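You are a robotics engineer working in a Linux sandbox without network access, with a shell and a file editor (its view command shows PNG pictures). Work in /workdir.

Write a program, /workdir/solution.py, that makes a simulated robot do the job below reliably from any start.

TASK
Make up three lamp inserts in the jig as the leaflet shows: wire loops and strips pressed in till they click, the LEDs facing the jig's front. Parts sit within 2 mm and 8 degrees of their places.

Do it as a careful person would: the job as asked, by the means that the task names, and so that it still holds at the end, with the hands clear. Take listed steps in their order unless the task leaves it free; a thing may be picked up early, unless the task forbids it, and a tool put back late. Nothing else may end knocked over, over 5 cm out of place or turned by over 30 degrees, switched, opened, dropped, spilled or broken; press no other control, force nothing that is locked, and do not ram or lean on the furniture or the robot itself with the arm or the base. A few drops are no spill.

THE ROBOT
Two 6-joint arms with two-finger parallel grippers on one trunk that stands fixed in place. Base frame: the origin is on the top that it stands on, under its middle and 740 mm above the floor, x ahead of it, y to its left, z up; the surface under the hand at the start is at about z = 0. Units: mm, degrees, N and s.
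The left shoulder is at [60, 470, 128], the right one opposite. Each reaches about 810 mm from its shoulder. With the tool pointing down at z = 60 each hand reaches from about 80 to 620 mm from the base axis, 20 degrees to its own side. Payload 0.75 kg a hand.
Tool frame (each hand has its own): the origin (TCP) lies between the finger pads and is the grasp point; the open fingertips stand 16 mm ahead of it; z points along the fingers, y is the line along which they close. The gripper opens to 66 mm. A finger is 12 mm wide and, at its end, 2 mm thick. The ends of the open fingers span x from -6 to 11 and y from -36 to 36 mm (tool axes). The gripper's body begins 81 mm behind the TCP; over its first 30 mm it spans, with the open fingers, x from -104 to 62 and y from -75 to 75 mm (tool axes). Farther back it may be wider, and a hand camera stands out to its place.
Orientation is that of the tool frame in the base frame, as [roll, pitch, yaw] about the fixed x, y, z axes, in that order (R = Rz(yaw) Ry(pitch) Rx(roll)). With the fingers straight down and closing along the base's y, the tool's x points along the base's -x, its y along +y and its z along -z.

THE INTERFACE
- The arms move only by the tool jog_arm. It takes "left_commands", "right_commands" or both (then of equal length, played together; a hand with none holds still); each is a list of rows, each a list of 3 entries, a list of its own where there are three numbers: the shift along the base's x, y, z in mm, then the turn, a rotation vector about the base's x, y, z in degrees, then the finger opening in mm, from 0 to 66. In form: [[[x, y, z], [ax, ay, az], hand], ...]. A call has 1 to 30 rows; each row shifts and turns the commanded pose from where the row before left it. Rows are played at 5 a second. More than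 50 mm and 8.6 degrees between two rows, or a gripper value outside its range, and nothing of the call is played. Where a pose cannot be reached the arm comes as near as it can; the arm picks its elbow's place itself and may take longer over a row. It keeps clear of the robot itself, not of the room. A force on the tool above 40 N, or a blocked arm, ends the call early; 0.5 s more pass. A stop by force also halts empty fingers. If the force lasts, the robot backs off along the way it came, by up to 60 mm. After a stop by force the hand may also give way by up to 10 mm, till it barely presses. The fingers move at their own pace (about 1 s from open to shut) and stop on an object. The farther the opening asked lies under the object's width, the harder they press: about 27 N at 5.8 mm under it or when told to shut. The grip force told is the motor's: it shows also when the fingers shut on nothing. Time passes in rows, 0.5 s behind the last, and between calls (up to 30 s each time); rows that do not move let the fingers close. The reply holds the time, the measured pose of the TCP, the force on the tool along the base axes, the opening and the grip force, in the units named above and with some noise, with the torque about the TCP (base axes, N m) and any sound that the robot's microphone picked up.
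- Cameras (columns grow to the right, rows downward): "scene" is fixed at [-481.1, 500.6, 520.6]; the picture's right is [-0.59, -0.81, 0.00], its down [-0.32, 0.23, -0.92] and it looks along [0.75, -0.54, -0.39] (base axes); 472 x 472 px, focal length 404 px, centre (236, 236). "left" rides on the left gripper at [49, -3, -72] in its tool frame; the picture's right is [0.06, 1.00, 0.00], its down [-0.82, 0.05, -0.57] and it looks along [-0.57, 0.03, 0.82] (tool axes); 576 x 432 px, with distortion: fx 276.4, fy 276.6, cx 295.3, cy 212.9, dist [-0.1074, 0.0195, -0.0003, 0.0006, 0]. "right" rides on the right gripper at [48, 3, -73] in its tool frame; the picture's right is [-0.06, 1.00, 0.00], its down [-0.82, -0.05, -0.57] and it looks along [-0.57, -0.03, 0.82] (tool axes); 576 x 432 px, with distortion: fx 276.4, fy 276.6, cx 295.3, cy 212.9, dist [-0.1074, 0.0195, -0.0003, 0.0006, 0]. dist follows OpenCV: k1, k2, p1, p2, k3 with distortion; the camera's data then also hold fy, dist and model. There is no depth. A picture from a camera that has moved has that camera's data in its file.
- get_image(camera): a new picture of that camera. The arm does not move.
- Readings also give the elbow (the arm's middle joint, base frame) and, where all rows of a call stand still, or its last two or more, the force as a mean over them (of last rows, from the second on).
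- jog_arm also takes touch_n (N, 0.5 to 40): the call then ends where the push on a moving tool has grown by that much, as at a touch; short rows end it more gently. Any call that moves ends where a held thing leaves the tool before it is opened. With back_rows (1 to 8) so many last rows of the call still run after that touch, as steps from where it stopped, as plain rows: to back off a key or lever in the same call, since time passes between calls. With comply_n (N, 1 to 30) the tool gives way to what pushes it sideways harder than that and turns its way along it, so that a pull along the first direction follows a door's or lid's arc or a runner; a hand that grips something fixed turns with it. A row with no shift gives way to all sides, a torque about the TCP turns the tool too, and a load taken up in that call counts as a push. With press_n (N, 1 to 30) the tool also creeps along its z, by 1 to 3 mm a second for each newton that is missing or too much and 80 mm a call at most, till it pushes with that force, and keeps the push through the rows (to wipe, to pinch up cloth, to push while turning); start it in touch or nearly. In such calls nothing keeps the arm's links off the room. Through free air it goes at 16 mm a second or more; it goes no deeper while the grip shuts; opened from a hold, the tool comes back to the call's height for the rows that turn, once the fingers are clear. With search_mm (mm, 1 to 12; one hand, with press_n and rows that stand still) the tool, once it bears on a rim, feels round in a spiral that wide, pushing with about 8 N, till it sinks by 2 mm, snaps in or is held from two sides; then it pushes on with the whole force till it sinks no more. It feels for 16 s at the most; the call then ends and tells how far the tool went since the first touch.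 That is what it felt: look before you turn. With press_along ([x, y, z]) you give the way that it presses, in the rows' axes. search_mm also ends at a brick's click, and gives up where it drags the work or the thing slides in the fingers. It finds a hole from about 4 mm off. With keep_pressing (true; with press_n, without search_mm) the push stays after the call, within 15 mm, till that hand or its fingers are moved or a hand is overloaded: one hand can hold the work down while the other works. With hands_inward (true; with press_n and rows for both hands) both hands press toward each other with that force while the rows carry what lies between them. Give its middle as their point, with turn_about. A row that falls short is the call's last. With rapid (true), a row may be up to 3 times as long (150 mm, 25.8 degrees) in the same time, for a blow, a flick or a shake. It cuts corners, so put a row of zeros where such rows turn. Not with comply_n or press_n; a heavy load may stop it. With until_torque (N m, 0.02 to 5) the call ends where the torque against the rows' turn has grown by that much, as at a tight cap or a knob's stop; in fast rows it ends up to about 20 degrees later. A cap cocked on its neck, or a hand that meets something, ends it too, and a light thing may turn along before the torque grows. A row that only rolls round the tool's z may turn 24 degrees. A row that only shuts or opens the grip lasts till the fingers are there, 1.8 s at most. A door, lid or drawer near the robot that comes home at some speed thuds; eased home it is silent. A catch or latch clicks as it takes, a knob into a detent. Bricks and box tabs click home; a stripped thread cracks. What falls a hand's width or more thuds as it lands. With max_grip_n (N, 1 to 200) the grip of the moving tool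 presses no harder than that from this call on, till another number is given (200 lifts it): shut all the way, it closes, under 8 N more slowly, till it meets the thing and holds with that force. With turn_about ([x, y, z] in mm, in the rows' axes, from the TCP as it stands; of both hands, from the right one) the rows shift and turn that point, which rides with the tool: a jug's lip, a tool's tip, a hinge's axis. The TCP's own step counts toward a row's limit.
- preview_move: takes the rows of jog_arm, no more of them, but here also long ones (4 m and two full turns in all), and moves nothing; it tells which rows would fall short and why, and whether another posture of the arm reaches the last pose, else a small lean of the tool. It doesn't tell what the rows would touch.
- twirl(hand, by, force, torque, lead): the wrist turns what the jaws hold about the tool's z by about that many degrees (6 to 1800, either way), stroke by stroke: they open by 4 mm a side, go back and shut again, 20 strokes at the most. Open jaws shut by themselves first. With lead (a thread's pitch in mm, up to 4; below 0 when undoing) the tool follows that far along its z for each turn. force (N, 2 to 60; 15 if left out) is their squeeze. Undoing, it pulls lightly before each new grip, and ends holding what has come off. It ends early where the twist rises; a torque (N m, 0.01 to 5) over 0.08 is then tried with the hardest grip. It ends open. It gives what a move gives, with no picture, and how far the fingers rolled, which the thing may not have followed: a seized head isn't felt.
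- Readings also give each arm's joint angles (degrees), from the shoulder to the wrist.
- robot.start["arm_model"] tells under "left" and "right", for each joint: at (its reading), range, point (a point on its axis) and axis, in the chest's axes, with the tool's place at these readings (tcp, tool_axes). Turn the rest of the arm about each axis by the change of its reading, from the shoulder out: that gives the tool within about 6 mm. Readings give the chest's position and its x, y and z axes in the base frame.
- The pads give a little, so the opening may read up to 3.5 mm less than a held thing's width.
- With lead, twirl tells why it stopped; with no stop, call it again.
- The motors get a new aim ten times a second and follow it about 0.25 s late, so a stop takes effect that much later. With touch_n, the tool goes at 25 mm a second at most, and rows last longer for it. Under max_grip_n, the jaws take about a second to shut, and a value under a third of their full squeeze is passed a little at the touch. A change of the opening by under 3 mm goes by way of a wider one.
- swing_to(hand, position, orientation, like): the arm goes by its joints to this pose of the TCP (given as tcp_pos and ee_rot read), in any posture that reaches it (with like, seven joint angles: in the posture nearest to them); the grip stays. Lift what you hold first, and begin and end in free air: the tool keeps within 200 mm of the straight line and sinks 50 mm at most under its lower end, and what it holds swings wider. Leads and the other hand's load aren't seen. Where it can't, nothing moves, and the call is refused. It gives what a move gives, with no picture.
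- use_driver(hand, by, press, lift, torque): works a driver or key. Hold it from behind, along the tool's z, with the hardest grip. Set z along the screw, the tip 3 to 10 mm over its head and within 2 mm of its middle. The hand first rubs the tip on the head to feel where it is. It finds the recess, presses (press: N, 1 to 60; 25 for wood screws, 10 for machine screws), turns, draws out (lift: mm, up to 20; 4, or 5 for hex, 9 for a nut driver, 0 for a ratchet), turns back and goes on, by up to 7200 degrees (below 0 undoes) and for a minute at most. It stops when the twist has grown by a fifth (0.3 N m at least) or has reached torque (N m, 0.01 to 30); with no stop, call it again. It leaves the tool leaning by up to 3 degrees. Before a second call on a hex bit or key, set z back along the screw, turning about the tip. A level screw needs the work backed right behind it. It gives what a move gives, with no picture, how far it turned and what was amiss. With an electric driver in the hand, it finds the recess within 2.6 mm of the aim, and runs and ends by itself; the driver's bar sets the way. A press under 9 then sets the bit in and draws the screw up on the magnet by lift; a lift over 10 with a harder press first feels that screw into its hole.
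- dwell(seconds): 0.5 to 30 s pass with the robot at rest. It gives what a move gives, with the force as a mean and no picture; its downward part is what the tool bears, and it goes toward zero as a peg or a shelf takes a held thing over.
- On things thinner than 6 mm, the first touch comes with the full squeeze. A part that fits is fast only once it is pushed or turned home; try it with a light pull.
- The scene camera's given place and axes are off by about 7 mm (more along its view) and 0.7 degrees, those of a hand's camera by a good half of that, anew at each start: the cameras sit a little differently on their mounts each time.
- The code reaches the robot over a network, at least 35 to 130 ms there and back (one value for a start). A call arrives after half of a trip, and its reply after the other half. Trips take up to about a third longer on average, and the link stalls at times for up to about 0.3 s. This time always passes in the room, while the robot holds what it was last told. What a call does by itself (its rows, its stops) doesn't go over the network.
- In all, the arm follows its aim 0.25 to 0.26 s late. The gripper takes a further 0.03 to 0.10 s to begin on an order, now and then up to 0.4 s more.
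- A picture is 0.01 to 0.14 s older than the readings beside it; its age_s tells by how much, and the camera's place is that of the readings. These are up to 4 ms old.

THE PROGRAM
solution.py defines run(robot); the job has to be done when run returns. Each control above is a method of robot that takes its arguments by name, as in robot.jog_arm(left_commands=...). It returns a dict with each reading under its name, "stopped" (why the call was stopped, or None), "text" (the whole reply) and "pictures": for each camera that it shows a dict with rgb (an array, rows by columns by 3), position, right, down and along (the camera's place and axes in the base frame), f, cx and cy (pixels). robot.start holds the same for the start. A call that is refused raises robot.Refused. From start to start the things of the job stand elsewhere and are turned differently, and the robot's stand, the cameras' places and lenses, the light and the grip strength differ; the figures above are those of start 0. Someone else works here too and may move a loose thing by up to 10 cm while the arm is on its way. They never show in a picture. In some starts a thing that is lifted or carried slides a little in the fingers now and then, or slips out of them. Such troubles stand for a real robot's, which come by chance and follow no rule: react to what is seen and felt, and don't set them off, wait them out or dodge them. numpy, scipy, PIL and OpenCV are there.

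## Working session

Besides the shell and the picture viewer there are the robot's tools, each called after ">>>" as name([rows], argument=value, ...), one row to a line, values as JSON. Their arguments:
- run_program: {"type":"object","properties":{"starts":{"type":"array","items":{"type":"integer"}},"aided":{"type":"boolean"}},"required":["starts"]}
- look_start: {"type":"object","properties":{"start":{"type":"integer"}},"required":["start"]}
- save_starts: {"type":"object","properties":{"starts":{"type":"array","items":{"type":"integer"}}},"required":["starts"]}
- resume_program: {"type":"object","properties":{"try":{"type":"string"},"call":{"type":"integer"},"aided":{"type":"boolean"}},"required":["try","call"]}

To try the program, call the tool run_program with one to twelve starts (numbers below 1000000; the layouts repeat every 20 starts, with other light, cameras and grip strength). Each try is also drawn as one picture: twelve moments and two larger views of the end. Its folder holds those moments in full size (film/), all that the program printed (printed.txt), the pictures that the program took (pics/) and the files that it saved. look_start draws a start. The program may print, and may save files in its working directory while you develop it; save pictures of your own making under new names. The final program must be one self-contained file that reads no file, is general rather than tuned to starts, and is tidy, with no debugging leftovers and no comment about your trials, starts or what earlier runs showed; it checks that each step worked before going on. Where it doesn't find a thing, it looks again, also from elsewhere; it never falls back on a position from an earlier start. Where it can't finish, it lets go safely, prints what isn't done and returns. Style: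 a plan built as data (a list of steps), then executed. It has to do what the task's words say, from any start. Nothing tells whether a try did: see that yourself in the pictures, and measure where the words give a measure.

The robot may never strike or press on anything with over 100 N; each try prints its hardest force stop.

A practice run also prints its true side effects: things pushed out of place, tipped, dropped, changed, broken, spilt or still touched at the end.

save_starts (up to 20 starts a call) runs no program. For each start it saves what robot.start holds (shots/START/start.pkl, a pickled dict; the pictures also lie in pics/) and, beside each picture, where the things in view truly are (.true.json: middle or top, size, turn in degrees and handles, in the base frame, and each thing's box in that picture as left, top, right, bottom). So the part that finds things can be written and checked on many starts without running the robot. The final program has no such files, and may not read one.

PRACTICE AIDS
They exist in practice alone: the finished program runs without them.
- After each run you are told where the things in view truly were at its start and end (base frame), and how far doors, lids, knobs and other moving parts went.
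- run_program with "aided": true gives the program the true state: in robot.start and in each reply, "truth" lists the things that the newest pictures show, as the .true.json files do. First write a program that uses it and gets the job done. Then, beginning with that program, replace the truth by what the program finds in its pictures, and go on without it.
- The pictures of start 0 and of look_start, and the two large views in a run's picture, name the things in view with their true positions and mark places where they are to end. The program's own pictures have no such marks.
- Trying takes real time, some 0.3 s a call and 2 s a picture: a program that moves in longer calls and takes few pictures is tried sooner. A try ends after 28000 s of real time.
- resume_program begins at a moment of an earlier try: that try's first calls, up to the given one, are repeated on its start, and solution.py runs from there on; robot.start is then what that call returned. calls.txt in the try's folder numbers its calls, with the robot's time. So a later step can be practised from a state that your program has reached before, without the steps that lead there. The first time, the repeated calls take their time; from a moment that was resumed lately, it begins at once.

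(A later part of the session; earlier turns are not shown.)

```bash
cd /workdir && cat src/b_shapes_core.py src/b_shapes_parts.py src/c_vision.py; cat dev/harness.py dev/build.sh dev/n.sh
```

```text
# ---------------------------------------------------------------- shapes of the parts and fixtures

WOOD, WHITE, SHADE, GREY = (165, 130, 82), (190, 190, 182), (135, 128, 122), (118, 126, 124)
DARK, BLACK, COPPER = (62, 64, 60), (24, 22, 22), (120, 76, 45)
BLUE, NAVY, PLATE, BOARD = (55, 80, 125), (26, 42, 72), (78, 58, 54), (100, 75, 46)
STEEL, RUST = (135, 140, 160), (105, 48, 28)

BOARD_TOP, POST_X, POST_TOP, TOWER_TOP, STRIP_LENGTH = 12.0, 11.92, 9.74, 21.2, 288.0
RINGS = [flat(0, y, 0, 180) for y in (-90, 0, 90)]
LOOP_HOLDERS = [flat(x, y, 0, 90) for x in (-26, 26) for y in (-45, 0, 45)]
STRIP_HOLDERS = [flat(0, y, 0, 180) for y in (58, 0, -58)]


def oblong(x0, x1, y0, y1, z):
    return np.array([[x0, y0, z], [x1, y0, z], [x1, y1, z], [x0, y1, z]], float)


def centred(x, y, half_x, half_y, z):
    return oblong(x - half_x, x + half_x, y - half_y, y + half_y, z)


def circle(radius, z, sides=32, start=0.0, end=360.0):
    angles = np.radians(np.linspace(start, end, sides + 1))
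    return np.stack([radius * np.cos(angles), radius * np.sin(angles), np.full(sides + 1, float(z))], 1)


class Shape:
    """Quads, anticlockwise from outside, in patches of one colour each. What lies over `height` isn't matched."""

    def __init__(self, height=np.inf):
        self.height = height
        self.quads, self.patch, self.colours = np.zeros((0, 4, 3)), np.zeros(0, int), np.zeros((0, 3))

    @property
    def corners(self):
        return self.quads[self.quads[..., 2] <= self.height]

    def add(self, quads, colour):
        quads = np.reshape(quads, (-1, 4, 3))
        self.patch = np.r_[self.patch, np.full(len(quads), len(self.colours))]
        self.quads, self.colours = np.concatenate([self.quads, quads]), np.vstack([self.colours, colour])
        return self

    def strip(self, first, second, colour, patches=1):
        """The surface between two lines."""
        for quads in np.array_split(np.stack([first[:-1], first[1:], second[1:], second[:-1]], 1), patches):
            self.add(quads, colour)
        return self

    def sleeve(self, first, second, colour, patches=4):
        """The surface between two closed outlines."""
        return self.strip(np.vstack([first, first[:1]]), np.vstack([second, second[:1]]), colour, patches)

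    def block(self, top, foot, colour, side):
        return self.add(top, colour).sleeve(top * [1, 1, 0] + Z * foot, top, side)

    def socket(self, outlines, foot, colour, side, funnel):
        """A post with a funnelled hole, from the outlines of its top, its mouth and its throat."""
        top, mouth, throat = outlines
        self.sleeve(top * [1, 1, 0] + Z * foot, top, side).sleeve(top, mouth, colour, 1)
        return self.sleeve(mouth, throat, funnel).add(throat, DARK)

    def join(self, other, at):
        self.patch = np.r_[self.patch, other.patch + len(self.colours)]
        self.quads = np.concatenate([self.quads, apply(at, other.quads)])
        self.colours = np.vstack([self.colours, other.colours])
        return self


def cap_shape():
    """Origin under the middle of the disc, x toward the tab."""
    shape = Shape()
    profile = ((21, 0), (21, 1.86), (19.75, 1.86), (19.75, 3.76), (18.41, 3.76), (18.41, 1.36), (0, 1.36))
    for outer, inner, colour in zip(profile, profile[1:], (SHADE, WHITE, SHADE, WHITE, GREY, GREY)):
        shape.strip(circle(*outer), circle(*inner), colour, 4 if inner[0] else 1)
    shape.block(centred(0, 0, 6.48, 12.76, 12.54), 1.36, WHITE, SHADE)
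    tower = [centred(0, 0, 3.18, 7.59, TOWER_TOP), centred(0, 0, 2.4, 6.81, TOWER_TOP), centred(0, 0, 1, 5.35, 19.24)]
    shape.socket(tower, 12.54, WHITE, SHADE, SHADE)
    for x, y in itertools.product((POST_X, -POST_X), (6.95, -6.95)):
        post = [centred(x, y, half, half, z) for half, z in ((2.85, POST_TOP), (2.23, POST_TOP), (0.72, 7.92))]
        shape.socket(post, 1.36, GREY, DARK, (85, 90, 88))
    shape.block(oblong(19.8, 25.31, -2.46, 2.46, 3.8), 0, WHITE, SHADE)
    shape.block(oblong(9.1, 14.3, -3.97, 3.97, 4.93), 1.36, COPPER, DARK)
    shape.add([centred(3.5, 10.89, 1.5, 0.3, 12.6), centred(3.5, 10.89, 0.3, 1.5, 12.6)], DARK)
    shape.add([centred(0, y, 2.4, 0.3, 12.6) for y in (7.81, -7.81)], DARK)
    return shape.add([centred(0, y, 2.29, 1.71, 12.6) for y in (11.05, -11.05)], (110, 100, 96))


def loop_shape():
    """Origin between the tips of the pins, z up, y from leg to leg."""
    def wire(path, radius):
        along = np.gradient(path, axis=0)
        across = np.cross(along / np.linalg.norm(along, axis=1, keepdims=True), X)
        section = circle(radius, 0, 8)[None]
        rings = path[:, None] + section[..., :1] * X + section[..., 1:2] * across[:, None]
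        return np.stack([rings[:-1, :-1], rings[:-1, 1:], rings[1:, 1:], rings[1:, :-1]], 2)

    arch = [(0, 7.05 * x, 17.36 + 6.68 * y) for x, y, _ in circle(1, 0, 10, 0, 180)]
    body = wire(np.array([(0, 7.05, 5), (0, 7.05, 16.4), *arch, (0, -7.05, 16.4), (0, -7.05, 5)]), 0.95)
    shape = Shape()
    for part in np.split(body, (2, 5, 9, 12)):
        shape.add(part, (185, 183, 180))
    for y in (7.05, -7.05):
        shape.add(wire(np.array([(0, y, 0), (0, y, 5.0)]), 0.5), (110, 105, 100))
    return shape


def strip_shape():
    """Origin in the middle of the lower end, z up, the LEDs toward x."""
    shape, heights = Shape(100), np.linspace(0, STRIP_LENGTH, 25)[:, None] * Z
    edges = [corner + heights for corner in centred(0, 0, 0.5, 5, 0)]
    for first, second, colour in zip(edges, np.roll(edges, -1, 0), (RUST, STEEL, RUST, RUST)):
        shape.strip(second, first, colour, 8)
    face = pose(X * 0.7, turn(Y * 90))
    shape.add(apply(face, [centred(-15.3, y, 1.0, 1.0, 0) for y in (2.5, -2.5)]), (150, 125, 110))
    shape.add(apply(face, [centred(-25.8, -0.8, 2.2, 0.9, 0), centred(-25.8, 2.8, 2.2, 0.6, 0)]), (70, 70, 80))
    return shape.add(apply(face, [centred(-z, 0, 1.7, 1.6, 0) for z in np.arange(50, 280, 28.0)]), (175, 170, 120))


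def ring_shape():
    """Origin in the middle, on the plate; the gap is toward x."""
    def outline(radius, z):
        line = circle(radius, z, 17, 10, 350)
        line[[0, -1], 1] = 3.84, -3.84
        return line

    lines = [outline(*corner) for corner in ((27.2, 0), (27.2, 6.48), (23.53, 6.48), (21.59, 4.04), (21.59, 0))]
    ring = Shape()
    for outer, inner, colour, patches in zip(lines, lines[1:], (NAVY, BLUE, BLUE, NAVY), (4, 2, 6, 4)):
        ring.strip(outer, inner, colour, patches)
    return ring.add([lines[n][0] for n in (0, 1, 2, 4)], NAVY).add([lines[n][-1] for n in (4, 2, 1, 0)], NAVY)


def plate_shape():
    """The jig without its rings. Origin in the middle one, on the plate; the front is toward -x."""
    front, back = (np.linspace((x, -139.8, 0), (x, 139.8, 0), 15) for x in (-52, 43.7))
    rim = np.vstack([back, front[::-1]])
    shape = Shape().strip(back, front, PLATE, 3).sleeve(rim - Z * BOARD_TOP, rim, (40, 25, 20), 6)
    return shape.add(oblong(-48.6, -37.4, -48.2, 48.2, 0.2), (170, 168, 160))


def rack_shape(board, holder, slot, height, seats):
    """Origin in the middle of the board's top."""
    shape = Shape().block(centred(0, 0, *board, 0), -BOARD_TOP, BOARD, (60, 42, 22))
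    top, mouth = centred(0, 0, *holder, height), centred(0, 0, *slot, height)
    for seat in seats:
        shape.join(Shape().sleeve(top * [1, 1, 0], top, (36, 54, 90)).sleeve(top, mouth, BLUE, 1).add(mouth, NAVY), seat)
    return shape


def finger_shape(opening):
    """Both fingers, in the tool's frame."""
    tip, middle = oblong(-1.3, 8.6, 0, 2, 16), oblong(-16.2, 16.7, 4.1, 20, -25)
    root, carriage = oblong(-27, 25, 7, 25, -55), oblong(-27, 25, 7, 25, -75)
    finger = Shape().add(tip, BLACK).sleeve(middle, tip, BLACK).sleeve(root, middle, BLACK).sleeve(carriage, root, BLACK)
    shape = Shape().join(finger, pose(Y * opening / 2))
    finger.quads = (finger.quads * [1, -1, 1])[:, ::-1]
    return shape.join(finger, pose(-Y * opening / 2))


def finger_edges(opening):
    """Points on the edges that a hand's camera sees as the outline of its fingers, and those edges' directions."""
    edges = (((16.74, 20.05, -25), (8.57, 2.05, 16), 24), ((7.7, 0, 16), (-0.4, 0, 16), 5), ((-1.28, -0.09, 16), (-21.65, 5.61, -40), 24))
    points, directions = [], []
    for sign, (first, last, count) in itertools.product((1, -1), edges):
        line = (np.linspace(first, last, count + 2)[1:-1] + Y * opening / 2) * [1, sign, 1]
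        points.append(line)
        directions.append(np.gradient(line, axis=0) * sign)
    return np.concatenate(points), np.concatenate(directions)


def leaflet_shape():
    """Origin in the middle of the face's lower edge; it faces -x and leans back."""
    return Shape().join(Shape().add(oblong(0, 297, -210, 210, 0), WHITE), pose(rotation=turn(Y * -63)))


# ---------------------------------------------------------------- vision: draw a model, match it to a picture

class View:
    """A picture with the lens distortion taken out. `read` is the camera's pose as the robot tells it."""

    def __init__(self, shot):
        rgb = np.sqrt(np.asarray(shot["rgb"], np.float32) / 255)
        margin = 40 if "dist" in shot else 0
        self.f, self.centre = float(shot["f"]), np.array([shot["cx"], shot["cy"]], float) + margin
        lens = np.array([[self.f, 0, shot["cx"]], [0, shot.get("fy", self.f), shot["cy"]], [0, 0, 1]])
        ideal = np.array([[self.f, 0, self.centre[0]], [0, self.f, self.centre[1]], [0, 0, 1]])
        height, width = rgb.shape[:2]
        self.size = np.array([width, height]) + 2 * margin
        u, v = cv2.initUndistortRectifyMap(lens, np.array(shot.get("dist", np.zeros(5)), float), None, ideal,
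                                           tuple(int(n) for n in self.size), cv2.CV_32FC1)
        self.image = cv2.remap(rgb, u, v, cv2.INTER_CUBIC, borderMode=cv2.BORDER_REPLICATE)
        self.usable = (u > 1) & (v > 1) & (u < width - 2) & (v < height - 2)
        axes = np.array([shot["right"], shot["down"], shot["along"]], float).T
        self.read = pose(shot["position"], Rotation.from_matrix(axes).as_matrix())

    def pixels(self, points):
        """Where points given in the camera's frame show."""
        points = np.asarray(points, float)
        return points[..., :2] / np.maximum(points[..., 2:], 1.0) * self.f + self.centre

    def rays(self, pixels):
        plane = (np.asarray(pixels, float) - self.centre) / self.f
        return np.concatenate([plane, np.ones_like(plane[..., :1])], -1)

    def on_level(self, camera, pixels, height):
        """The points at that height which show at these pixels, for a camera at that pose."""
        rays = self.rays(pixels) @ camera[:3, :3].T
        return camera[:3, 3] + rays * (height - camera[2, 3]) / np.minimum(rays[..., 2:], -1e-3)


def rasterise(quads, focal, centre, width, height):
    """The number of the nearest quad at each pixel (-1 for none), and the inverse of its depth."""
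    normals = np.cross(quads[:, 2] - quads[:, 0], quads[:, 3] - quads[:, 1])
    offsets = np.einsum("ij,ij->i", normals, quads[:, 0])
    shown = np.flatnonzero((offsets < -1e-6) & (quads[..., 2].min(1) > 5))
    corners = quads[shown, :, :2] / quads[shown, :, 2:] * focal + centre
    planes = normals[shown] / offsets[shown, None]

    def runs(first, last):
        counts = np.maximum(last - first, 0)
        owner = np.repeat(np.arange(len(counts)), counts)
        return owner, np.arange(counts.sum()) + np.repeat(first - np.cumsum(counts) + counts, counts)

    def whole(values, limit):
        return np.clip(np.ceil(values), 0, limit).astype(int)

    face, row = runs(whole(corners[..., 1].min(1), height), whole(corners[..., 1].max(1), height))
    start, end = corners[face], np.roll(corners, -1, 1)[face]
    above, below = start[..., 1] - row[:, None], end[..., 1] - row[:, None]
    crosses = (above <= 0) != (below <= 0)
    column = start[..., 0] + (end[..., 0] - start[..., 0]) * above / np.where(crosses, above - below, 1)
    span, column = runs(whole(np.where(crosses, column, 1e6).min(1), width),
                        whole(np.where(crosses, column, -1e6).max(1), width))
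    slope = planes[face, 0] / focal
    base = planes[face, 1] * (row - centre[1]) / focal + planes[face, 2] - slope * centre[0]
    keys = ((slope[span] * column + base[span]) * 1e9).astype(np.int64) * 4096 + (shown[face] + 1)[span]
    buffer = np.zeros(width * height, np.int64)
    np.maximum.at(buffer, (row * width)[span] + column, keys)
    buffer = buffer.reshape(height, width)
    return (buffer & 4095) - 1, (buffer >> 12) * 1e-9


def band_pass(stack, blur):
    """Keeps the edges of a stack of pictures, and drops their grain and their smooth shading."""
    fine = cv2.GaussianBlur(stack, (0, 0), blur)
    return (fine - cv2.GaussianBlur(fine, (0, 0), 2.2)).reshape(stack.shape)


class Window:
    """A part of a view, scaled down by `shrink`, in which models are drawn and compared with the picture."""
    FINE = 3

    def __init__(self, view, points, shrink=1.0, margin=9):
        pixels = view.pixels(points)
        low = np.clip(np.floor(pixels.min(0) - margin * shrink), 0, view.size).astype(int)
        high = np.clip(np.ceil(pixels.max(0) + margin * shrink), 0, view.size).astype(int)
        self.width, self.height = (int(n) for n in (high - low) // shrink)
        self.empty = min(self.width, self.height) < 12
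        if self.empty:
            return
        self.f, self.centre = view.f / shrink, (view.centre - low) / shrink
        part = np.s_[low[1]:high[1], low[0]:high[0]]
        image, usable = view.image[part], view.usable[part].astype(np.float32)
        if shrink > 1:
            scale, size = np.eye(2, 3) / shrink, (self.width, self.height)
            image = cv2.warpAffine(cv2.GaussianBlur(image, (0, 0), 0.4 * shrink), scale, size)
            usable = cv2.warpAffine(usable, scale, size)
        self.image = np.ascontiguousarray(image)
        self.edges = band_pass(self.image, 0.6)
        self.usable = cv2.erode(usable, np.ones((5, 5), np.uint8)) > 0.99
        self.blur = float(np.hypot(0.7, 0.9 / shrink))

    def draw(self, bodies):
        """Draws (shape, pose in the camera's frame) pairs: each patch's share of each pixel, and what is in front."""
        quads = np.concatenate([apply(at, shape.quads) for shape, at in bodies])
        firsts = np.cumsum([1] + [len(shape.colours) for shape, _ in bodies])
        patch = np.concatenate([[0]] + [shape.patch + first for (shape, _), first in zip(bodies, firsts)])
        owner = np.concatenate([[-1]] + [np.full(len(shape.patch), n) for n, (shape, _) in enumerate(bodies)])
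        colours = np.concatenate([[WOOD]] + [shape.colours for shape, _ in bodies])
        fine, width, height = self.FINE, self.width, self.height
        quad, nearness = rasterise(quads, self.f * fine, self.centre * fine + (fine - 1) / 2, width * fine, height * fine)
        drawn = patch[quad + 1]
        seen = np.bincount(drawn.ravel(), minlength=len(colours)) > 0
        index = (np.cumsum(seen) - 1)[drawn]
        cell = (np.arange(height * fine) // fine * width)[:, None] + np.arange(width * fine) // fine
        count = int(seen.sum())
        shares = np.bincount((cell * count + index).ravel(), minlength=height * width * count)
        shares = shares.reshape(height, width, count).astype(np.float32) / fine ** 2
        front = cv2.dilate(np.floor(nearness * 1e6) * 64 + owner[quad + 1] + 1, np.ones((2 * fine + 1,) * 2, np.uint8))
        front = front[fine // 2::fine, fine // 2::fine].astype(np.int64)
        return shares, np.sqrt(colours[seen] / 255.0), (front & 63) - 1, (front >> 6) * 1e-6

    def explain(self, shares, colours, weights):
        """Finds the colour of each patch, near its nominal one, that explains the picture's edges best."""
        used = weights > 0
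        root = np.sqrt(weights[used])[:, None]
        basis = band_pass(shares, self.blur)[used]
        weighted, target = basis * root, self.edges[used] * root
        nominal = (shares[used] @ colours).mean(0)
        colours = colours * self.image[used].mean(0) / nominal
        normal = (weighted.T @ weighted).astype(float)
        stiff = np.diag(0.03 * np.diag(normal) + 0.05)
        colours = np.linalg.solve(normal + stiff, weighted.T @ target + stiff @ colours).astype(np.float32)
        return colours, self.edges[used] - basis @ colours

    def motion(self, picture, nearness, mine, at):
        """How the drawn picture's edges change with the six parts of a twist of the body at that pose."""
        row, column = np.nonzero(mine)
        rays = np.stack([(column - self.centre[0]) / self.f, (row - self.centre[1]) / self.f, np.ones(len(row))], 1)
        near = np.maximum(nearness[mine], 1e-4)[:, None]
        lever = rays / near - at[:3, 3]
        moves = np.concatenate([np.broadcast_to(at[:3, :3].T, (len(row), 3, 3)),
                                np.cross(at[:3, :3].T, lever[:, None]) * np.radians(1)], 1)
        flow = (moves[..., :2] - rays[:, None, :2] * moves[..., 2:]) * (near * self.f)[:, None]
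        down, right = np.gradient(picture, axis=(0, 1))
        change = np.zeros((self.height, self.width, 3, 6), np.float32)
        change[mine] = -(right[mine][..., None] * flow[:, None, :, 0] + down[mine][..., None] * flow[:, None, :, 1])
        return band_pass(change.reshape(self.height, self.width, 18), self.blur).reshape(change.shape)


class Match:
    """A body's pose in the camera's frame, its information matrix, and the share of the edges that it explains."""

    def __init__(self, at, information=None, score=0.0, area=0.0):
        self.at, self.score, self.area = at, score, area
        self.information = np.zeros((6, 6)) if information is None else information


def match(view, shape, guess, doubt, shrinks=(2.0, 1.0), around=(), start=None, rounds=7):
    """Fits the pose of a shape to a view, from coarse to fine.

    `doubt` is the covariance of the guess, as a twist in the shape's frame. `around` lists other
    (shape, pose) pairs, which are drawn where they are.
    """
    at, prior, found = guess if start is None else start, np.linalg.inv(doubt), Match(guess)
    for shrink in shrinks:
        window = Window(view, apply(at, shape.corners), shrink)
        if window.empty:
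            return Match(guess)
        for _ in range(rounds):
            shares, colours, owner, nearness = window.draw([(shape, at), *around])
            mine = owner == 0
            used = (cv2.dilate(mine.astype(np.uint8), np.ones((5, 5), np.uint8)) > 0) & window.usable
            if used.sum() < 30:
                return Match(guess)
            weights = used.astype(np.float32)
            _, misfit = window.explain(shares, colours, weights)
            misfit = np.square(misfit).sum(1)
            scale = 2.0 * np.mean(misfit) + 1e-6
            weights[used] = 1 / (1 + misfit / scale)
            colours, misfit = window.explain(shares, colours, weights)
            jacobian = window.motion(shares @ colours, nearness, mine, at)[used].reshape(-1, 6).astype(float)
            weighted = jacobian * np.repeat(weights[used], 3)[:, None] / (scale * 12)
            information = weighted.T @ jacobian
            step = np.linalg.solve(information + prior, weighted.T @ misfit.ravel() - prior @ twist_of(inv(guess) @ at))
            at = at @ nudge(step * 1.25)
            score = 1 - np.square(misfit).sum() / np.square(window.edges[used]).sum()
            found = Match(at, information, float(score), float(used.sum() * shrink ** 2))
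            if step @ (information + prior) @ step < 0.3:
                break
    return found


def slide(view, shape, guess, reach, shrink=2.0, around=()):
    """Slides the drawn shape over the picture by up to `reach` pixels. Gives the best pose and its correlation."""
    window = Window(view, apply(guess, shape.corners), shrink, 6 + reach / shrink)
    if window.empty:
        return guess, -1.0
    shares, colours, owner, _ = window.draw([(shape, guess), *around])
    mine = cv2.dilate((owner == 0).astype(np.uint8), np.ones((3, 3), np.uint8))
    if mine.sum() < 20:
        return guess, -1.0
    left, top, width, height = cv2.boundingRect(mine)
    part = np.s_[top:top + height, left:left + width]
    mask = np.repeat(mine[part][..., None], 3, 2).astype(np.float32)
    pattern = band_pass((shares @ colours).astype(np.float32), 1.0)[part] * mask
    steps = int(reach / shrink)
    picture = band_pass(window.image, 0.9) * window.usable[..., None]
    picture = np.pad(picture, ((steps, steps), (steps, steps), (0, 0)))
    picture = picture[top:top + height + 2 * steps, left:left + width + 2 * steps]
    energy = np.maximum(cv2.matchTemplate(picture * picture, mask, cv2.TM_CCORR), 0)
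    power = float(np.square(pattern).sum())
    agreement = cv2.matchTemplate(picture, pattern, cv2.TM_CCORR) / np.sqrt((energy + 0.03 * power) * power + 1e-9)
    _, best, _, where = cv2.minMaxLoc(agreement)
    middle = apply(guess, shape.corners.mean(0))
    moved = view.rays(view.pixels(middle) + (np.array(where) - steps) * shrink) * middle[2]
    return pose(moved - middle) @ guess, best


def fit_fingers(views, opening, guess):
    """The tool's pose in the camera's frame, from the outline of the dark fingers against changing backgrounds."""
    view, (points, directions) = views[0], finger_edges(opening)
    light = np.max([np.square(each.image.mean(2)) for each in views], 0)
    twist = np.zeros(6)
    for reach in (30, 14, 6, 3):
        pixels = view.pixels(apply(guess @ nudge(twist), points))
        along = view.pixels(apply(guess @ nudge(twist), points + 0.1 * directions)) - pixels
        outward = along[:, ::-1] * [-1, 1] / np.linalg.norm(along, axis=1, keepdims=True)
        steps = np.arange(-reach, reach + 0.1, 0.25)
        lines = (pixels[:, None] + outward[:, None] * steps[:, None]).astype(np.float32)
        profiles = cv2.remap(light, lines[..., 0], lines[..., 1], cv2.INTER_LINEAR, borderMode=cv2.BORDER_REPLICATE)
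        rise = cv2.GaussianBlur(np.gradient(profiles, axis=1), (0, 0), 4, sigmaY=0.01)
        edge, weights = lines[np.arange(len(lines)), rise.argmax(1)], np.clip(rise.max(1) / 0.005, 0, 1) * 6 / reach

        def misfit(trial):
            off = ((view.pixels(apply(guess @ nudge(trial), points)) - edge) * outward).sum(1)
            return np.r_[off * weights, trial / (3, 3, 3, 0.6, 0.6, 0.6)]

        result = least_squares(misfit, twist, loss="cauchy")
        twist = result.x
    return guess @ nudge(twist) if np.percentile(np.abs(result.fun), 70) < 1 else None


import pickle, time, traceback, os, sys, io
np.set_printoptions(precision=2, suppress=True, linewidth=220)
NOTES, MEASURES, REC = [], [], None
def DEBUG(level, *what):
    global BENCH
    call = REC.count if REC else 0
    if what[0] == '==':
        BENCH = what[-1]; what = what[:-1] + ('wall', round(time.time() - REC.t0))
        if what[1] >= LAST: raise Enough()
        if what[1] and not os.path.exists(f'state{what[1]}.pkl'): save_state(f'state{what[1]}.pkl', (BENCH, what[1], REC.count))
    if level == 3:
        _, photo, thing, guess, doubt, found, good = what
        MEASURES.append((call, thing.kind.name, guess, found.at, found.score, good, doubt, photo.arm.camera.local, photo.width,
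                         [(t.kind.name, inv(photo.at) @ t.at) for t in BENCH.things if t is not thing and t.kind is not LEAFLET]))
        what = ('  see', thing.kind.name, good, round(found.score, 2), 'inn', twist_of(inv(guess) @ found.at), 'prior', np.sqrt(np.diag(doubt)), 'noise', np.sqrt(np.diag(noise_of(found, thing.kind))))
    line = f'[{call}] ' + ' '.join(f'{w:.2f}' if isinstance(w, float) else str(w) for w in what)
    NOTES.append(line)
    if level <= LOUD: print(line)
class Enough(Exception): pass
class Recorder:
    def __init__(s, robot, count=0):
        s._r = robot; s.start = robot.start; s.Refused = robot.Refused; s.log = {count: ('start', {}, robot.start)}; s.t0 = time.time(); s.count = count
    def __getattr__(s, name):
        def call(**k):
            r = getattr(s._r, name)(**k); s.count += 1; s.log[s.count] = (name, k, r); return r
        return call
def named():
    grasps = {id(g): f'HANDLING[{k}].grasps[{n}]' for k in ('CAP', 'LOOP', 'STRIP') for n, g in enumerate(HANDLING[globals()[k]].grasps)}
    return grasps | {id(v): k for k, v in globals().items() if k != 'Bench' and isinstance(v, (Kind, Recorder)) or k != 'Bench' and isinstance(v, type) and v.__module__ == Kind.__module__}
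def save_state(path, state):
    names = named()
    class P(pickle.Pickler):
        def persistent_id(s, o):
            if isinstance(o, Photo): return 'NOTHING'
            return names.get(id(o))
        def reducer_override(s, o):
            if id(type(o)) in names: return object.__new__, (type(o),), o.__dict__
            return NotImplemented
    with open(path, 'wb') as f: P(f).dump(state)
NOTHING = None
def load_state(path):
    class U(pickle.Unpickler):
        def persistent_load(s, k): return eval(k)
    return U(open(path, 'rb')).load()
real_run, RealBench = run, Bench
def resumed(robot):
    global BENCH
    BENCH, first, REC.count = load_state(RESUME); REC.log = {}
    for k, v in dict(lost=[], surveyed=True, sounds=[1] * sum(t.home for t in BENCH.things if t.kind in (LOOP, STRIP))).items(): BENCH.__dict__.setdefault(k, v)
    for a in BENCH.arms.values(): a.sounds = BENCH.sounds
    for t in BENCH.things: t.__dict__.setdefault('slot', t.nominal)
    return BENCH
def run(robot):
    global REC, Bench
    REC = Recorder(robot)
    try:
        if RESUME:
            b = resumed(robot); Bench = lambda robot: b
        (globals().get('experiment') or real_run)(REC)
    except Enough: pass
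    except Exception: DEBUG(0, traceback.format_exc())
    pickle.dump((REC.log, MEASURES), open('log.pkl', 'wb')); open('notes.txt', 'w').write('\n'.join(NOTES))
    print('calls', REC.count, 'pics', sum(n == 'get_image' for n, _, _ in REC.log.values()), 'wall', round(time.time() - REC.t0), 'cpu', round(time.process_time()))
#!/bin/bash
# build.sh LAST LOUD [RESUME]
cd /workdir; { cat src/*.py; echo; echo "LAST, LOUD, RESUME = ${1:-99}, ${2:-0}, '${3}'"; cat dev/harness.py; } > solution.py; python3 -m py_compile solution.py
#!/bin/bash
# n.sh RUN FIRST LAST [grep -v pattern]
awk -v a=$2 -v b=$3 '{c=substr($1,2)+0; if (c>=a && c<=b) print}' /workdir/runs/$1/notes.txt | grep -vE "heard None None|${4:-dq \[}" | sed 's/  */ /g; s/\[ /[/g; s/ noise .*//' | cut -c1-${5:-170}
```

```bash
cd /workdir && grep -nE "==|TROUBLE|heard|seated" runs/027_start28/notes.txt | grep -v "heard None None" | cut -c1-200 | head -80
```

```text
3:[0] == 0 find the jig, the racks and the leaflet wall 0
22:[16] == 1 cap in the right ring wall 44
79:[42] seated False [True] [-0.13  0.36  0.01 -0.14 -0.18  1.47]
80:[42] == 2 cap in the left ring wall 96
124:[63] seated False [True] [-0.12  0.09  0.16 -0.22  0.03 -0.19]
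125:[63] == 3 cap in the middle ring wall 134
190:[92] seated False [True] [-0.24 -0.04 -0.21 -0.16 -0.44 -0.49]
191:[92] == 4 back loop in the left ring wall 190
318:[140] heard snap None
330:[146] seated True [True, True] [ 0.02  0.04  0.2  -0.14 -0.07 -1.27]
331:[146] == 5 front loop in the left ring wall 306
408:[177] heard snap None
420:[183] seated True [True, True] [ 0.19  0.07  0.14  0.19 -0.06  0.46]
421:[183] == 6 back loop in the middle ring wall 386
467:[202] heard snap None
479:[208] seated True [True] [ 0.03 -0.09  0.17  0.19  0.06 -0.36]
480:[208] == 7 front loop in the middle ring wall 431
519:[225] heard snap None
529:[230] seated True [True] [-0.07 -0.02  0.04  0.02 -0.25  1.04]
530:[230] == 8 back loop in the right ring wall 472
777:[315] heard snap None
790:[321] seated True [True, False] [ 0.09 -0.16  0.16  0.3   0.04 -0.85]
791:[321] == 9 front loop in the right ring wall 636
842:[343] heard snap None
852:[348] seated True [True] [-0.32 -0.04  0.05  0.03 -0.42  0.57]
853:[348] == 10 strip in the right ring wall 693
901:[369] heard snap None
913:[375] seated True [True, True] [-0.06  0.1   0.7   0.27  0.36 -0.18]
914:[375] == 11 strip in the middle ring wall 753
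971:[401] heard snap None
983:[407] seated True [True, True] [-0.27  0.07  0.15  0.32 -0.07  0.12]
984:[407] == 12 strip in the left ring wall 815
1043:[433] heard snap None
1057:[440] seated True [True, True] [-0.27  0.15  0.66  0.12 -0.07  0.16]
```

```bash
cd /workdir && grep -nE "==|TROUBLE|heard|seated" runs/027_start30/notes.txt | grep -v "heard None None" | cut -c1-200 | head -70
```

```text
3:[0] == 0 find the jig, the racks and the leaflet wall 0
21:[16] == 1 cap in the right ring wall 44
74:[40] seated False [True] [-0.26  0.2   0.06 -0.35 -0.47  0.53]
75:[40] == 2 cap in the left ring wall 85
126:[64] seated False [True] [ 0.04 -0.01  0.05  0.33  0.21  0.54]
127:[64] == 3 cap in the middle ring wall 132
174:[86] seated False [True] [-0.41 -0.01 -0.04 -0.12 -0.21 -0.42]
175:[86] == 4 back loop in the left ring wall 173
276:[126] heard snap None
290:[133] seated True [True, True] [ 0.05  0.13  0.24 -0.27  0.04 -1.97]
291:[133] == 5 front loop in the left ring wall 281
387:[172] heard snap None
397:[177] seated True [True, True] [ 0.21  0.09  0.1  -0.15 -0.2  -1.35]
398:[177] == 6 back loop in the middle ring wall 374
430:[192] heard snap None
440:[197] seated True [True] [ 0.04 -0.06  0.09  0.11  0.17 -0.29]
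441:[197] == 7 front loop in the middle ring wall 416
699:[298] TROUBLE the right arm can't go straight on
701:[299] == 7 front loop in the middle ring wall 621
703:[300] TROUBLE the right arm has no free way
704:[300] TROUBLE the right arm has no free way
705:[300] == 7 front loop in the middle ring wall 627
706:[300] TROUBLE the right arm has no free way
707:[300] == 7 front loop in the middle ring wall 627
708:[300] TROUBLE the right arm has no free way
709:[300] TROUBLE the right arm has no free way
710:[300] == 7 front loop in the middle ring wall 627
711:[300] TROUBLE the right arm has no free way
712:[300] == 7 front loop in the middle ring wall 627
713:[300] TROUBLE the right arm has no free way
714:[300] TROUBLE the right arm has no free way
715:[300] == 7 front loop in the middle ring wall 628
716:[300] TROUBLE the right arm has no free way
717:[300] == 7 front loop in the middle ring wall 628
718:[300] TROUBLE the right arm has no free way
719:[300] TROUBLE the right arm has no free way
720:[300] == 8 back loop in the right ring wall 628
1130:[456] TROUBLE the loop doesn't go in
1132:[457] == 8 back loop in the right ring wall 932
1233:[495] TROUBLE something is in the right hand's way
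1236:[497] TROUBLE the right arm has no free way
1237:[497] == 8 back loop in the right ring wall 1004
1390:[551] TROUBLE the right arm has no free way
1391:[551] == 8 back loop in the right ring wall 1085
1392:[551] TROUBLE the right arm has no free way
1393:[551] TROUBLE the right arm has no free way
1394:[551] == 8 back loop in the right ring wall 1085
1395:[551] TROUBLE the right arm has no free way
1396:[551] == 8 back loop in the right ring wall 1085
1397:[551] TROUBLE the right arm has no free way
1398:[551] TROUBLE the right arm has no free way
1399:[551] == 8 back loop in the right ring wall 1085
1400:[551] TROUBLE the right arm has no free way
1401:[551] == 8 back loop in the right ring wall 1085
1402:[551] TROUBLE the right arm has no free way
1403:[551] TROUBLE the right arm has no free way
1404:[551] == 9 front loop in the right ring wall 1086
1405:[551] TROUBLE the right arm has no free way
1406:[551] == 9 front loop in the right ring wall 1086
1407:[551] TROUBLE the right arm has no free way
1408:[551] TROUBLE the right arm has no free way
1409:[551] == 9 front loop in the right ring wall 1086
1410:[551] TROUBLE the right arm has no free way
1411:[551] == 9 front loop in the right ring wall 1086
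1412:[551] TROUBLE the right arm has no free way
1413:[551] TROUBLE the right arm has no free way
1414:[551] == 9 front loop in the right ring wall 1086
1415:[551] TROUBLE the right arm has no free way
1416:[551] == 9 front loop in the right ring wall 1086
1417:[551] TROUBLE the right arm has no free way
```

```bash
cd /workdir && dev/n.sh 027_start28 230 321 "dq \[|step \[" 190
```

```text
[230] see cap True 0.58 inn [-1.05 0.29 0.62 -0.23 0.22 -0.72] prior [0.58 0.55 0.8 0.36 0.32 0.37]
[230] see loop True 0.89 inn [-0.03 -0.3 0. -0.44 -0.78 1.77] prior [0.44 0.52 0.65 1.05 1.04 2.03]
[230] seated True [True] [-0.07 -0.02 0.04 0.02 -0.25 1.04]
[230] == 8 back loop in the right ring wall 472
[230] chosen loop 0.00 right [292.17 -128.42 12.03] 1.90 0.00
[232] see loop rack True 0.76 inn [-1.65 0.45 -1.05 0.23 0.27 0.12] prior [3.28 3.78 3.05 0.76 0.66 0.86]
[232] see loop True 0.89 inn [0.12 -0.22 -0.17 0.1 2.43 0.99] prior [0.59 0.83 0.63 2.02 4.01 2.02]
[233] settled [-0.62 -1.01 -0.87 -0.23 0.1 -0.35] 0
[234] see loop rack True 0.81 inn [0.19 -0.05 -0.08 0.03 -0.04 0.05] prior [0.48 0.47 0.67 0.27 0.27 0.26]
[234] see loop True 0.93 inn [-0.13 -0.17 -0.24 0.14 0.56 -0.23] prior [0.42 0.55 0.46 1.57 1.42 1.3 ]
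[235] settled [-0.32 0.78 0.12 -0.25 0.04 -0.11] 0
[236] shut 1.60 22.10 [0.25 0.85 -0.22 0.27 0.04 0.04]
[239] see loop True 0.73 inn [0.27 1.97 -0.67 1.2 -0.27 -0.22] prior [0.26 1.41 1.21 2.5 0.64 0.65]
[239] see jig True 0.85 inn [0.94 -0.26 -0.58 0.08 0. -0.28] prior [3.58 3.17 4.23 0.7 0.67 0.73]
[239] see cap True 0.72 inn [0.06 0.26 0.53 0.3 0.09 -0.14] prior [0.59 0.64 0.83 0.79 0.82 1.22]
[239] doubt [True True True] [0.39 1.02 1.17 2.43 0.72 0.76] pinch [1.3 0.03 0.45 -0.06 0.51 0.09]
[241] settled [-0.31 -0.18 -1.75 -0.17 0.13 0.18] 1
[242] see loop True 0.71 inn [0.2 0.2 0.04 -1. -0.27 -0.13] prior [0.23 1.08 1.12 2.53 0.6 0.64]
[242] see cap True 0.70 inn [-0.34 0.44 0.62 0.19 -0.11 -0.09] prior [0.62 0.58 0.79 0.41 0.41 0.43]
[242] doubt [True True] [0.29 0.97 1.16 2.23 0.66 0.71] pinch [1.5 0.04 0.55 -0.09 0.23 0.13]
[245] settled [-0.52 -0.22 -0.13 -0.42 0.28 -0.23] 3
[246] press 0 [-0.44 -1.01 -4. -0.52 0.31 -0.48] False [-1.4, -1.6, 1.6]
[247] press 0 [-1.88 -2.14 -0.81 -0.67 0.57 -0.4 ] False [0.4, 0.7, 1.8]
[248] press 0 [-3.17 -3.88 -0.52 -1.07 0.86 -0.23] False [0.3, -0.3, 3.6]
[249] eased [-3.42 -2.33 0.01 -0.62 1.08 -0.46] False [0.3, -2.2, 0.0]
[250] see loop True 0.79 inn [0.1 1.78 0.07 1.28 0.1 -0.14] prior [0.23 1.49 1.47 2.98 0.62 0.66]
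[250] see cap True 0.53 inn [-0.37 -1.17 3.44 1.05 -1.22 -0.33] prior [1.25 1.16 1.33 0.41 0.39 0.41]
[250] doubt [True True] [0.3 1.3 1.44 2.72 0.67 0.73] pinch [2.22 0.05 0.8 -0.06 0.33 0.14]
[252] settled [-0.08 0.36 -0.6 0.58 0. 0.06] 1
[253] see loop True 0.73 inn [0.26 1.81 0.23 -5.48 -0.07 -0.11] prior [0.22 1.34 1.41 2.82 0.6 0.66]
[253] see cap False 0.19 inn [2.42 -1.71 2.33 0.03 0.02 -0. ] prior [0.43 0.53 0.67 0.33 0.31 0.34]
[253] see cap True 0.70 inn [2.02 -0.33 9.98 -0.54 0.26 0.21] prior [2.77 2.61 2.91 3.05 3.05 6.03]
[253] doubt [True True] [0.28 1.06 1.51 2.26 0.76 0.82] pinch [4.13 0.08 0.88 -0.14 -1.76 0.21]
[261] settled [-0.19 0.14 -0.79 -1.94 -0.5 -0.17] 8
[262] see loop True 0.59 inn [0.08 -0.89 0.66 -0.74 0.26 -0.18] prior [0.22 1.1 1.46 2.33 0.58 0.65]
[262] see cap False 0.08 inn [-0.63 0.83 -0.6 -0.37 0.03 0.59] prior [0.34 0.44 0.65 0.55 0.5 0.52]
[262] see cap False 0.29 inn [-7.28 -6.04 2.52 -14.53 -5.78 8.54] prior [2.76 2.59 2.9 3.09 3.07 6.04]
[262] doubt [True False] [0.41 1.14 1.59 2.34 0.76 0.83] pinch [3.92 0.09 0.78 -0.12 -1.96 0.23]
[270] settled [0.26 1.28 -0.08 -1.75 -0.64 0.22] 8
[271] vantage 195.00 18.10 76.48 60.00 0.00 12.00 [26.56] [-44.9 4.35 133.13 -116.25 28.97 135.58]
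[274] see loop False 0.24 inn [0.61 1.9 3.11 0.37 -0.07 -0.46] prior [2.73 2.5 3.52 3.07 0.88 0.98]
[274] see loop False 0.36 inn [0.12 3.94 7.26 3.04 0.09 -0.31] prior [3.7 4.68 5.53 6.75 1.16 1.24]
[274] see jig True 0.73 inn [-0.13 0.13 -0.47 0.33 0.02 0.01] prior [2.17 1.69 2.18 0.39 0.43 0.41]
[274] see cap False 0.27 inn [1.9 1.48 -2.71 -0.26 0.46 -0.29] prior [1.23 1.28 1.43 0.84 0.88 1.29]
[274] see cap False 0.22 inn [3.73 1.51 -1.41 -0.85 -4.05 3.86] prior [3.08 2.7 3.63 3.15 3.16 6.15]
[275] see loop True 0.67 inn [-0.04 1.55 -0.89 -0.72 0.35 -0.4 ] prior [0.22 1.57 1.75 3.03 0.61 0.68]
[275] see jig True 0.59 inn [0.55 -2.66 -10.83 -0.79 -0.44 0.17] prior [1.57 1.31 1.7 0.37 0.49 0.57]
[275] see cap False 0.08 inn [-1.83 -0.43 -0.14 -0.1 -0.42 -1.93] prior [0.58 0.61 0.8 0.75 0.71 1.13]
[275] see cap False 0.14 inn [-4.05 3.68 -7.46 -2.64 -0.26 11.18] prior [2.88 2.71 2.94 3.13 3.11 6.12]
[275] doubt [True True False] [0.7 1.49 1.87 2.85 0.92 1.31] pinch [5.43 0.1 1.21 -0.09 -2.69 0.24]
[280] settled [-1.15 -0.66 -2.72 -0.06 0.04 0.41] 4
[281] see loop True 0.55 inn [-3.09 -1.06 4.44 -2.42 -0.07 0.4 ] prior [0.86 1.67 2.09 2.89 0.74 0.81]
[281] see cap False 0.10 inn [0.97 -0.52 -2.28 -0.32 -0.24 0.65] prior [0.71 0.97 1.08 0.82 0.82 1.2 ]
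[281] see cap False 0.17 inn [1.87 -3.34 -2.99 -4.44 -1.66 2.87] prior [2.88 2.51 3.51 3.14 3.14 6.14]
[282] see loop True 0.60 inn [0.27 2. -1.02 4.03 -0.42 -0.24] prior [0.21 1.12 1.08 2.64 0.59 0.66]
[282] see cap False 0.08 inn [0.74 -0.23 0.16 -0.33 -0.39 -0.72] prior [0.68 0.72 0.97 0.75 0.71 1.13]
[282] see cap False 0.10 inn [-5.11 5.34 -6.96 2.83 -2.55 -16.17] prior [2.85 2.68 2.97 3.13 3.11 6.12]
[282] doubt [True False] [0.72 1.09 1.25 2.06 0.9 1.3 ] pinch [6.31 0.07 -0.41 -0.01 -1.87 0.36]
[284] settled [-0.41 -0.45 -1.07 0.51 -0.2 -0. ] 2
[286] settled [0.42 -0.17 -0.02 1.05 -0.58 -0.03] 1
[287] see loop True 0.35 inn [2.83 1.02 0.44 -0.5 0.2 -0.41] prior [0.62 1.27 1.07 2.11 0.71 0.78]
[287] see cap False 0.12 inn [0.73 -0.11 -0.69 -0.11 0.25 0.03] prior [0.73 0.99 1.13 0.82 0.82 1.2 ]
[287] see cap False 0.25 inn [-4.2 2. 7.63 1.8 -0.64 -1.26] prior [2.89 2.52 3.53 3.14 3.14 6.14]
[288] see loop True 0.55 inn [0.2 -0.59 0.58 0.48 -0.33 -0.27] prior [0.2 0.89 1.06 2.05 0.55 0.65]
[288] see cap False 0.08 inn [1.03 -1.05 0.27 0.28 0.22 0.61] prior [0.74 0.77 1.06 0.75 0.71 1.13]
[288] see cap False 0.13 inn [-6.13 3.75 -6.25 -1.01 -0.04 2.42] prior [2.84 2.67 3. 3.13 3.12 6.12]
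[288] doubt [True False] [0.76 1.13 1.3 2. 0.89 1.3 ] pinch [6.21 0.11 -0.89 -0.03 -2.01 0.22]
[289] settled [0.43 -0.23 -0.06 1.15 -0.25 -0.13] 1
[290] lower [-0.1 -0.27 -8.05 0.96 -0.17 -0.07]
[291] press 0 [-1.1 -1.44 -6.34 0.76 -0.01 -0.1 ] False [0.6, 0.8, 5.1]
[292] press 0 [-1.26 -0.73 0.45 1.26 -0.21 0.02] False [-1.2, -4.1, 0.0]
[293] press 0 [-0.97 0.17 5.16 1.62 -0.35 0.2 ] False [-3.0, -4.8, 1.6]
[294] eased [-1.45 -0.35 6.26 1.41 -0.25 0.1 ] False [4.9, 7.8, 4.8]
[295] see loop False 0.00 inn [0. 0. 0. 0. 0. 0.] prior [1.37 2.03 1.92 2.76 0.77 0.82]
[295] see loop False 0.00 inn [0. 0. 0. 0. 0. 0.] prior [2.88 4.56 4.64 6.62 1.07 1.12]
[295] see cap False 0.10 inn [-0.51 -0.15 -0.59 -0.44 0.06 -0.39] prior [0.78 1.01 1.18 0.82 0.82 1.2 ]
[295] see cap False 0.21 inn [-4.92 1.56 8.08 3.7 -1.66 -12.48] prior [2.9 2.53 3.54 3.14 3.14 6.14]
[296] see loop True 0.77 inn [0.16 -1.94 1.4 0.16 -0.06 -0.17] prior [0.21 1.42 1.43 2.73 0.58 0.67]
[296] see cap False 0.11 inn [-3.21 0.59 1.21 -0.52 0.78 -0.09] prior [1.44 1.36 1.65 0.79 0.75 1.15]
[296] see cap False 0.10 inn [-3.43 7.21 -6.11 -3.31 -3.3 16.28] prior [3.03 2.83 3.24 3.14 3.12 6.13]
[296] doubt [True False] [1.46 1.85 2.06 2.8 0.94 1.33] pinch [4.71 0.12 -1.31 -0.04 -1.67 0.24]
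[298] settled [0.47 0.93 1.7 2.43 -0.95 0.13] 1
[299] see loop False 0.00 inn [0. 0. 0. 0. 0. 0.] prior [1.43 1.97 2.01 2.84 0.77 0.82]
[299] see loop False 0.00 inn [0. 0. 0. 0. 0. 0.] prior [2.89 4.5 4.67 6.65 1.07 1.13]
[299] see cap False 0.09 inn [-1.27 -1.03 -3.38 -0.54 -0.19 0.06] prior [0.84 1.03 1.22 0.82 0.82 1.2 ]
[299] see cap False 0.36 inn [-2.74 -6.84 -9.7 -1.02 -3.05 -3.08] prior [2.92 2.53 3.56 3.14 3.14 6.14]
[300] see loop True 0.79 inn [0.24 -2.25 0.72 -3.59 -0.28 -0.14] prior [0.21 1.31 1.41 2.81 0.57 0.67]
[300] see cap False 0.11 inn [-2.14 0.86 -0.11 -0.17 0.35 0.3 ] prior [1.52 1.44 1.73 0.8 0.75 1.16]
[300] see cap True 0.67 inn [-2.72 -12.83 -3. -1.99 1.19 -8.94] prior [3.12 2.92 3.29 3.14 3.12 6.13]
[300] doubt [True True] [0.32 1.15 1.56 2.58 0.87 0.95] pinch [3.77 0.13 -1.19 -0.1 -2.91 0.29]
[302] settled [0.45 0.51 0.77 0.78 -1.23 -0.27] 2
[303] see loop False 0.00 inn [0. 0. 0. 0. 0. 0.] prior [1.48 1.87 2.15 2.64 0.8 0.94]
[303] see loop False 0.00 inn [0. 0. 0. 0. 0. 0.] prior [2.83 4.48 4.76 6.57 1.09 1.21]
[303] see cap False 0.36 inn [-1.54 -3.61 -5.03 0.64 0.47 0.44] prior [1.38 1.46 1.75 0.87 0.86 0.94]
[303] see cap True 0.68 inn [1.61 -11.15 -3.62 -0.19 0.2 -2.19] prior [3.05 2.81 3.76 3.15 3.15 6.09]
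[304] see loop True 0.64 inn [0.08 -1.34 0.54 -3.31 0. -0.06] prior [0.2 1.15 1.44 2.6 0.55 0.67]
[304] see cap True 0.74 inn [0.05 1.98 -2.09 1.44 -1.42 0.62] prior [1.28 1.28 1.64 0.92 0.96 1.28]
[304] doubt [True True] [0.28 1.03 1.53 2.47 0.69 0.82] pinch [3.38 0.13 -1.18 -0.09 -3.62 0.29]
[312] settled [-0.05 1.09 0.68 -1.67 -0.61 -0.07] 8
[313] press 0 [0.75 0.16 -3.37 -1.73 -0.59 -0.16] False [-2.6, -5.4, 1.8]
[314] press 0 [0.21 -0.62 -0.85 -1.83 -0.56 -0.27] False [0.1, -1.6, 1.7]
[315] heard snap None
[315] press 0 [-0.57 -1.58 0.66 -1.98 -0.43 -0.42] True [-2.3, -4.4, 2.0]
[316] press 3 [-0.85 -2.04 0.87 -2.09 -0.33 -0.51] True [-1.5, -2.0, 4.4]
[317] eased [-1.12 -2.13 0.87 -2.1 -0.22 -0.91] True [0.9, 2.2, 1.6]
[320] see cap True 0.76 inn [0.17 -2.46 0.29 0.36 -0.27 3.02] prior [0.5 0.55 0.75 0.47 0.44 0.48]
[320] see loop True 0.86 inn [0.15 -0.6 0.13 0.23 0.05 -1.27] prior [0.44 0.5 0.71 1.07 1.06 2.03]
[321] see cap True 0.69 inn [1.38 -5.45 1.19 -0.44 0.06 1.13] prior [0.54 1.03 0.67 0.49 0.51 0.65]
[321] see loop False 0.27 inn [0.27 0.55 -0.02 0.11 -0.22 -0.9 ] prior [0.46 0.84 0.63 0.99 0.91 1.37]
[321] see loop False 0.35 inn [-1.49 -0.08 0.4 0.93 0.61 13.63] prior [2.69 2.66 3.33 3.19 3.17 6.17]
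[321] seated True [True, False] [0.09 -0.16 0.16 0.3 0.04 -0.85]
[321] == 9 front loop in the right ring wall 636
[321] chosen loop 0.00 right [344.43 -128.41 12. ] 1.90 0.00
```

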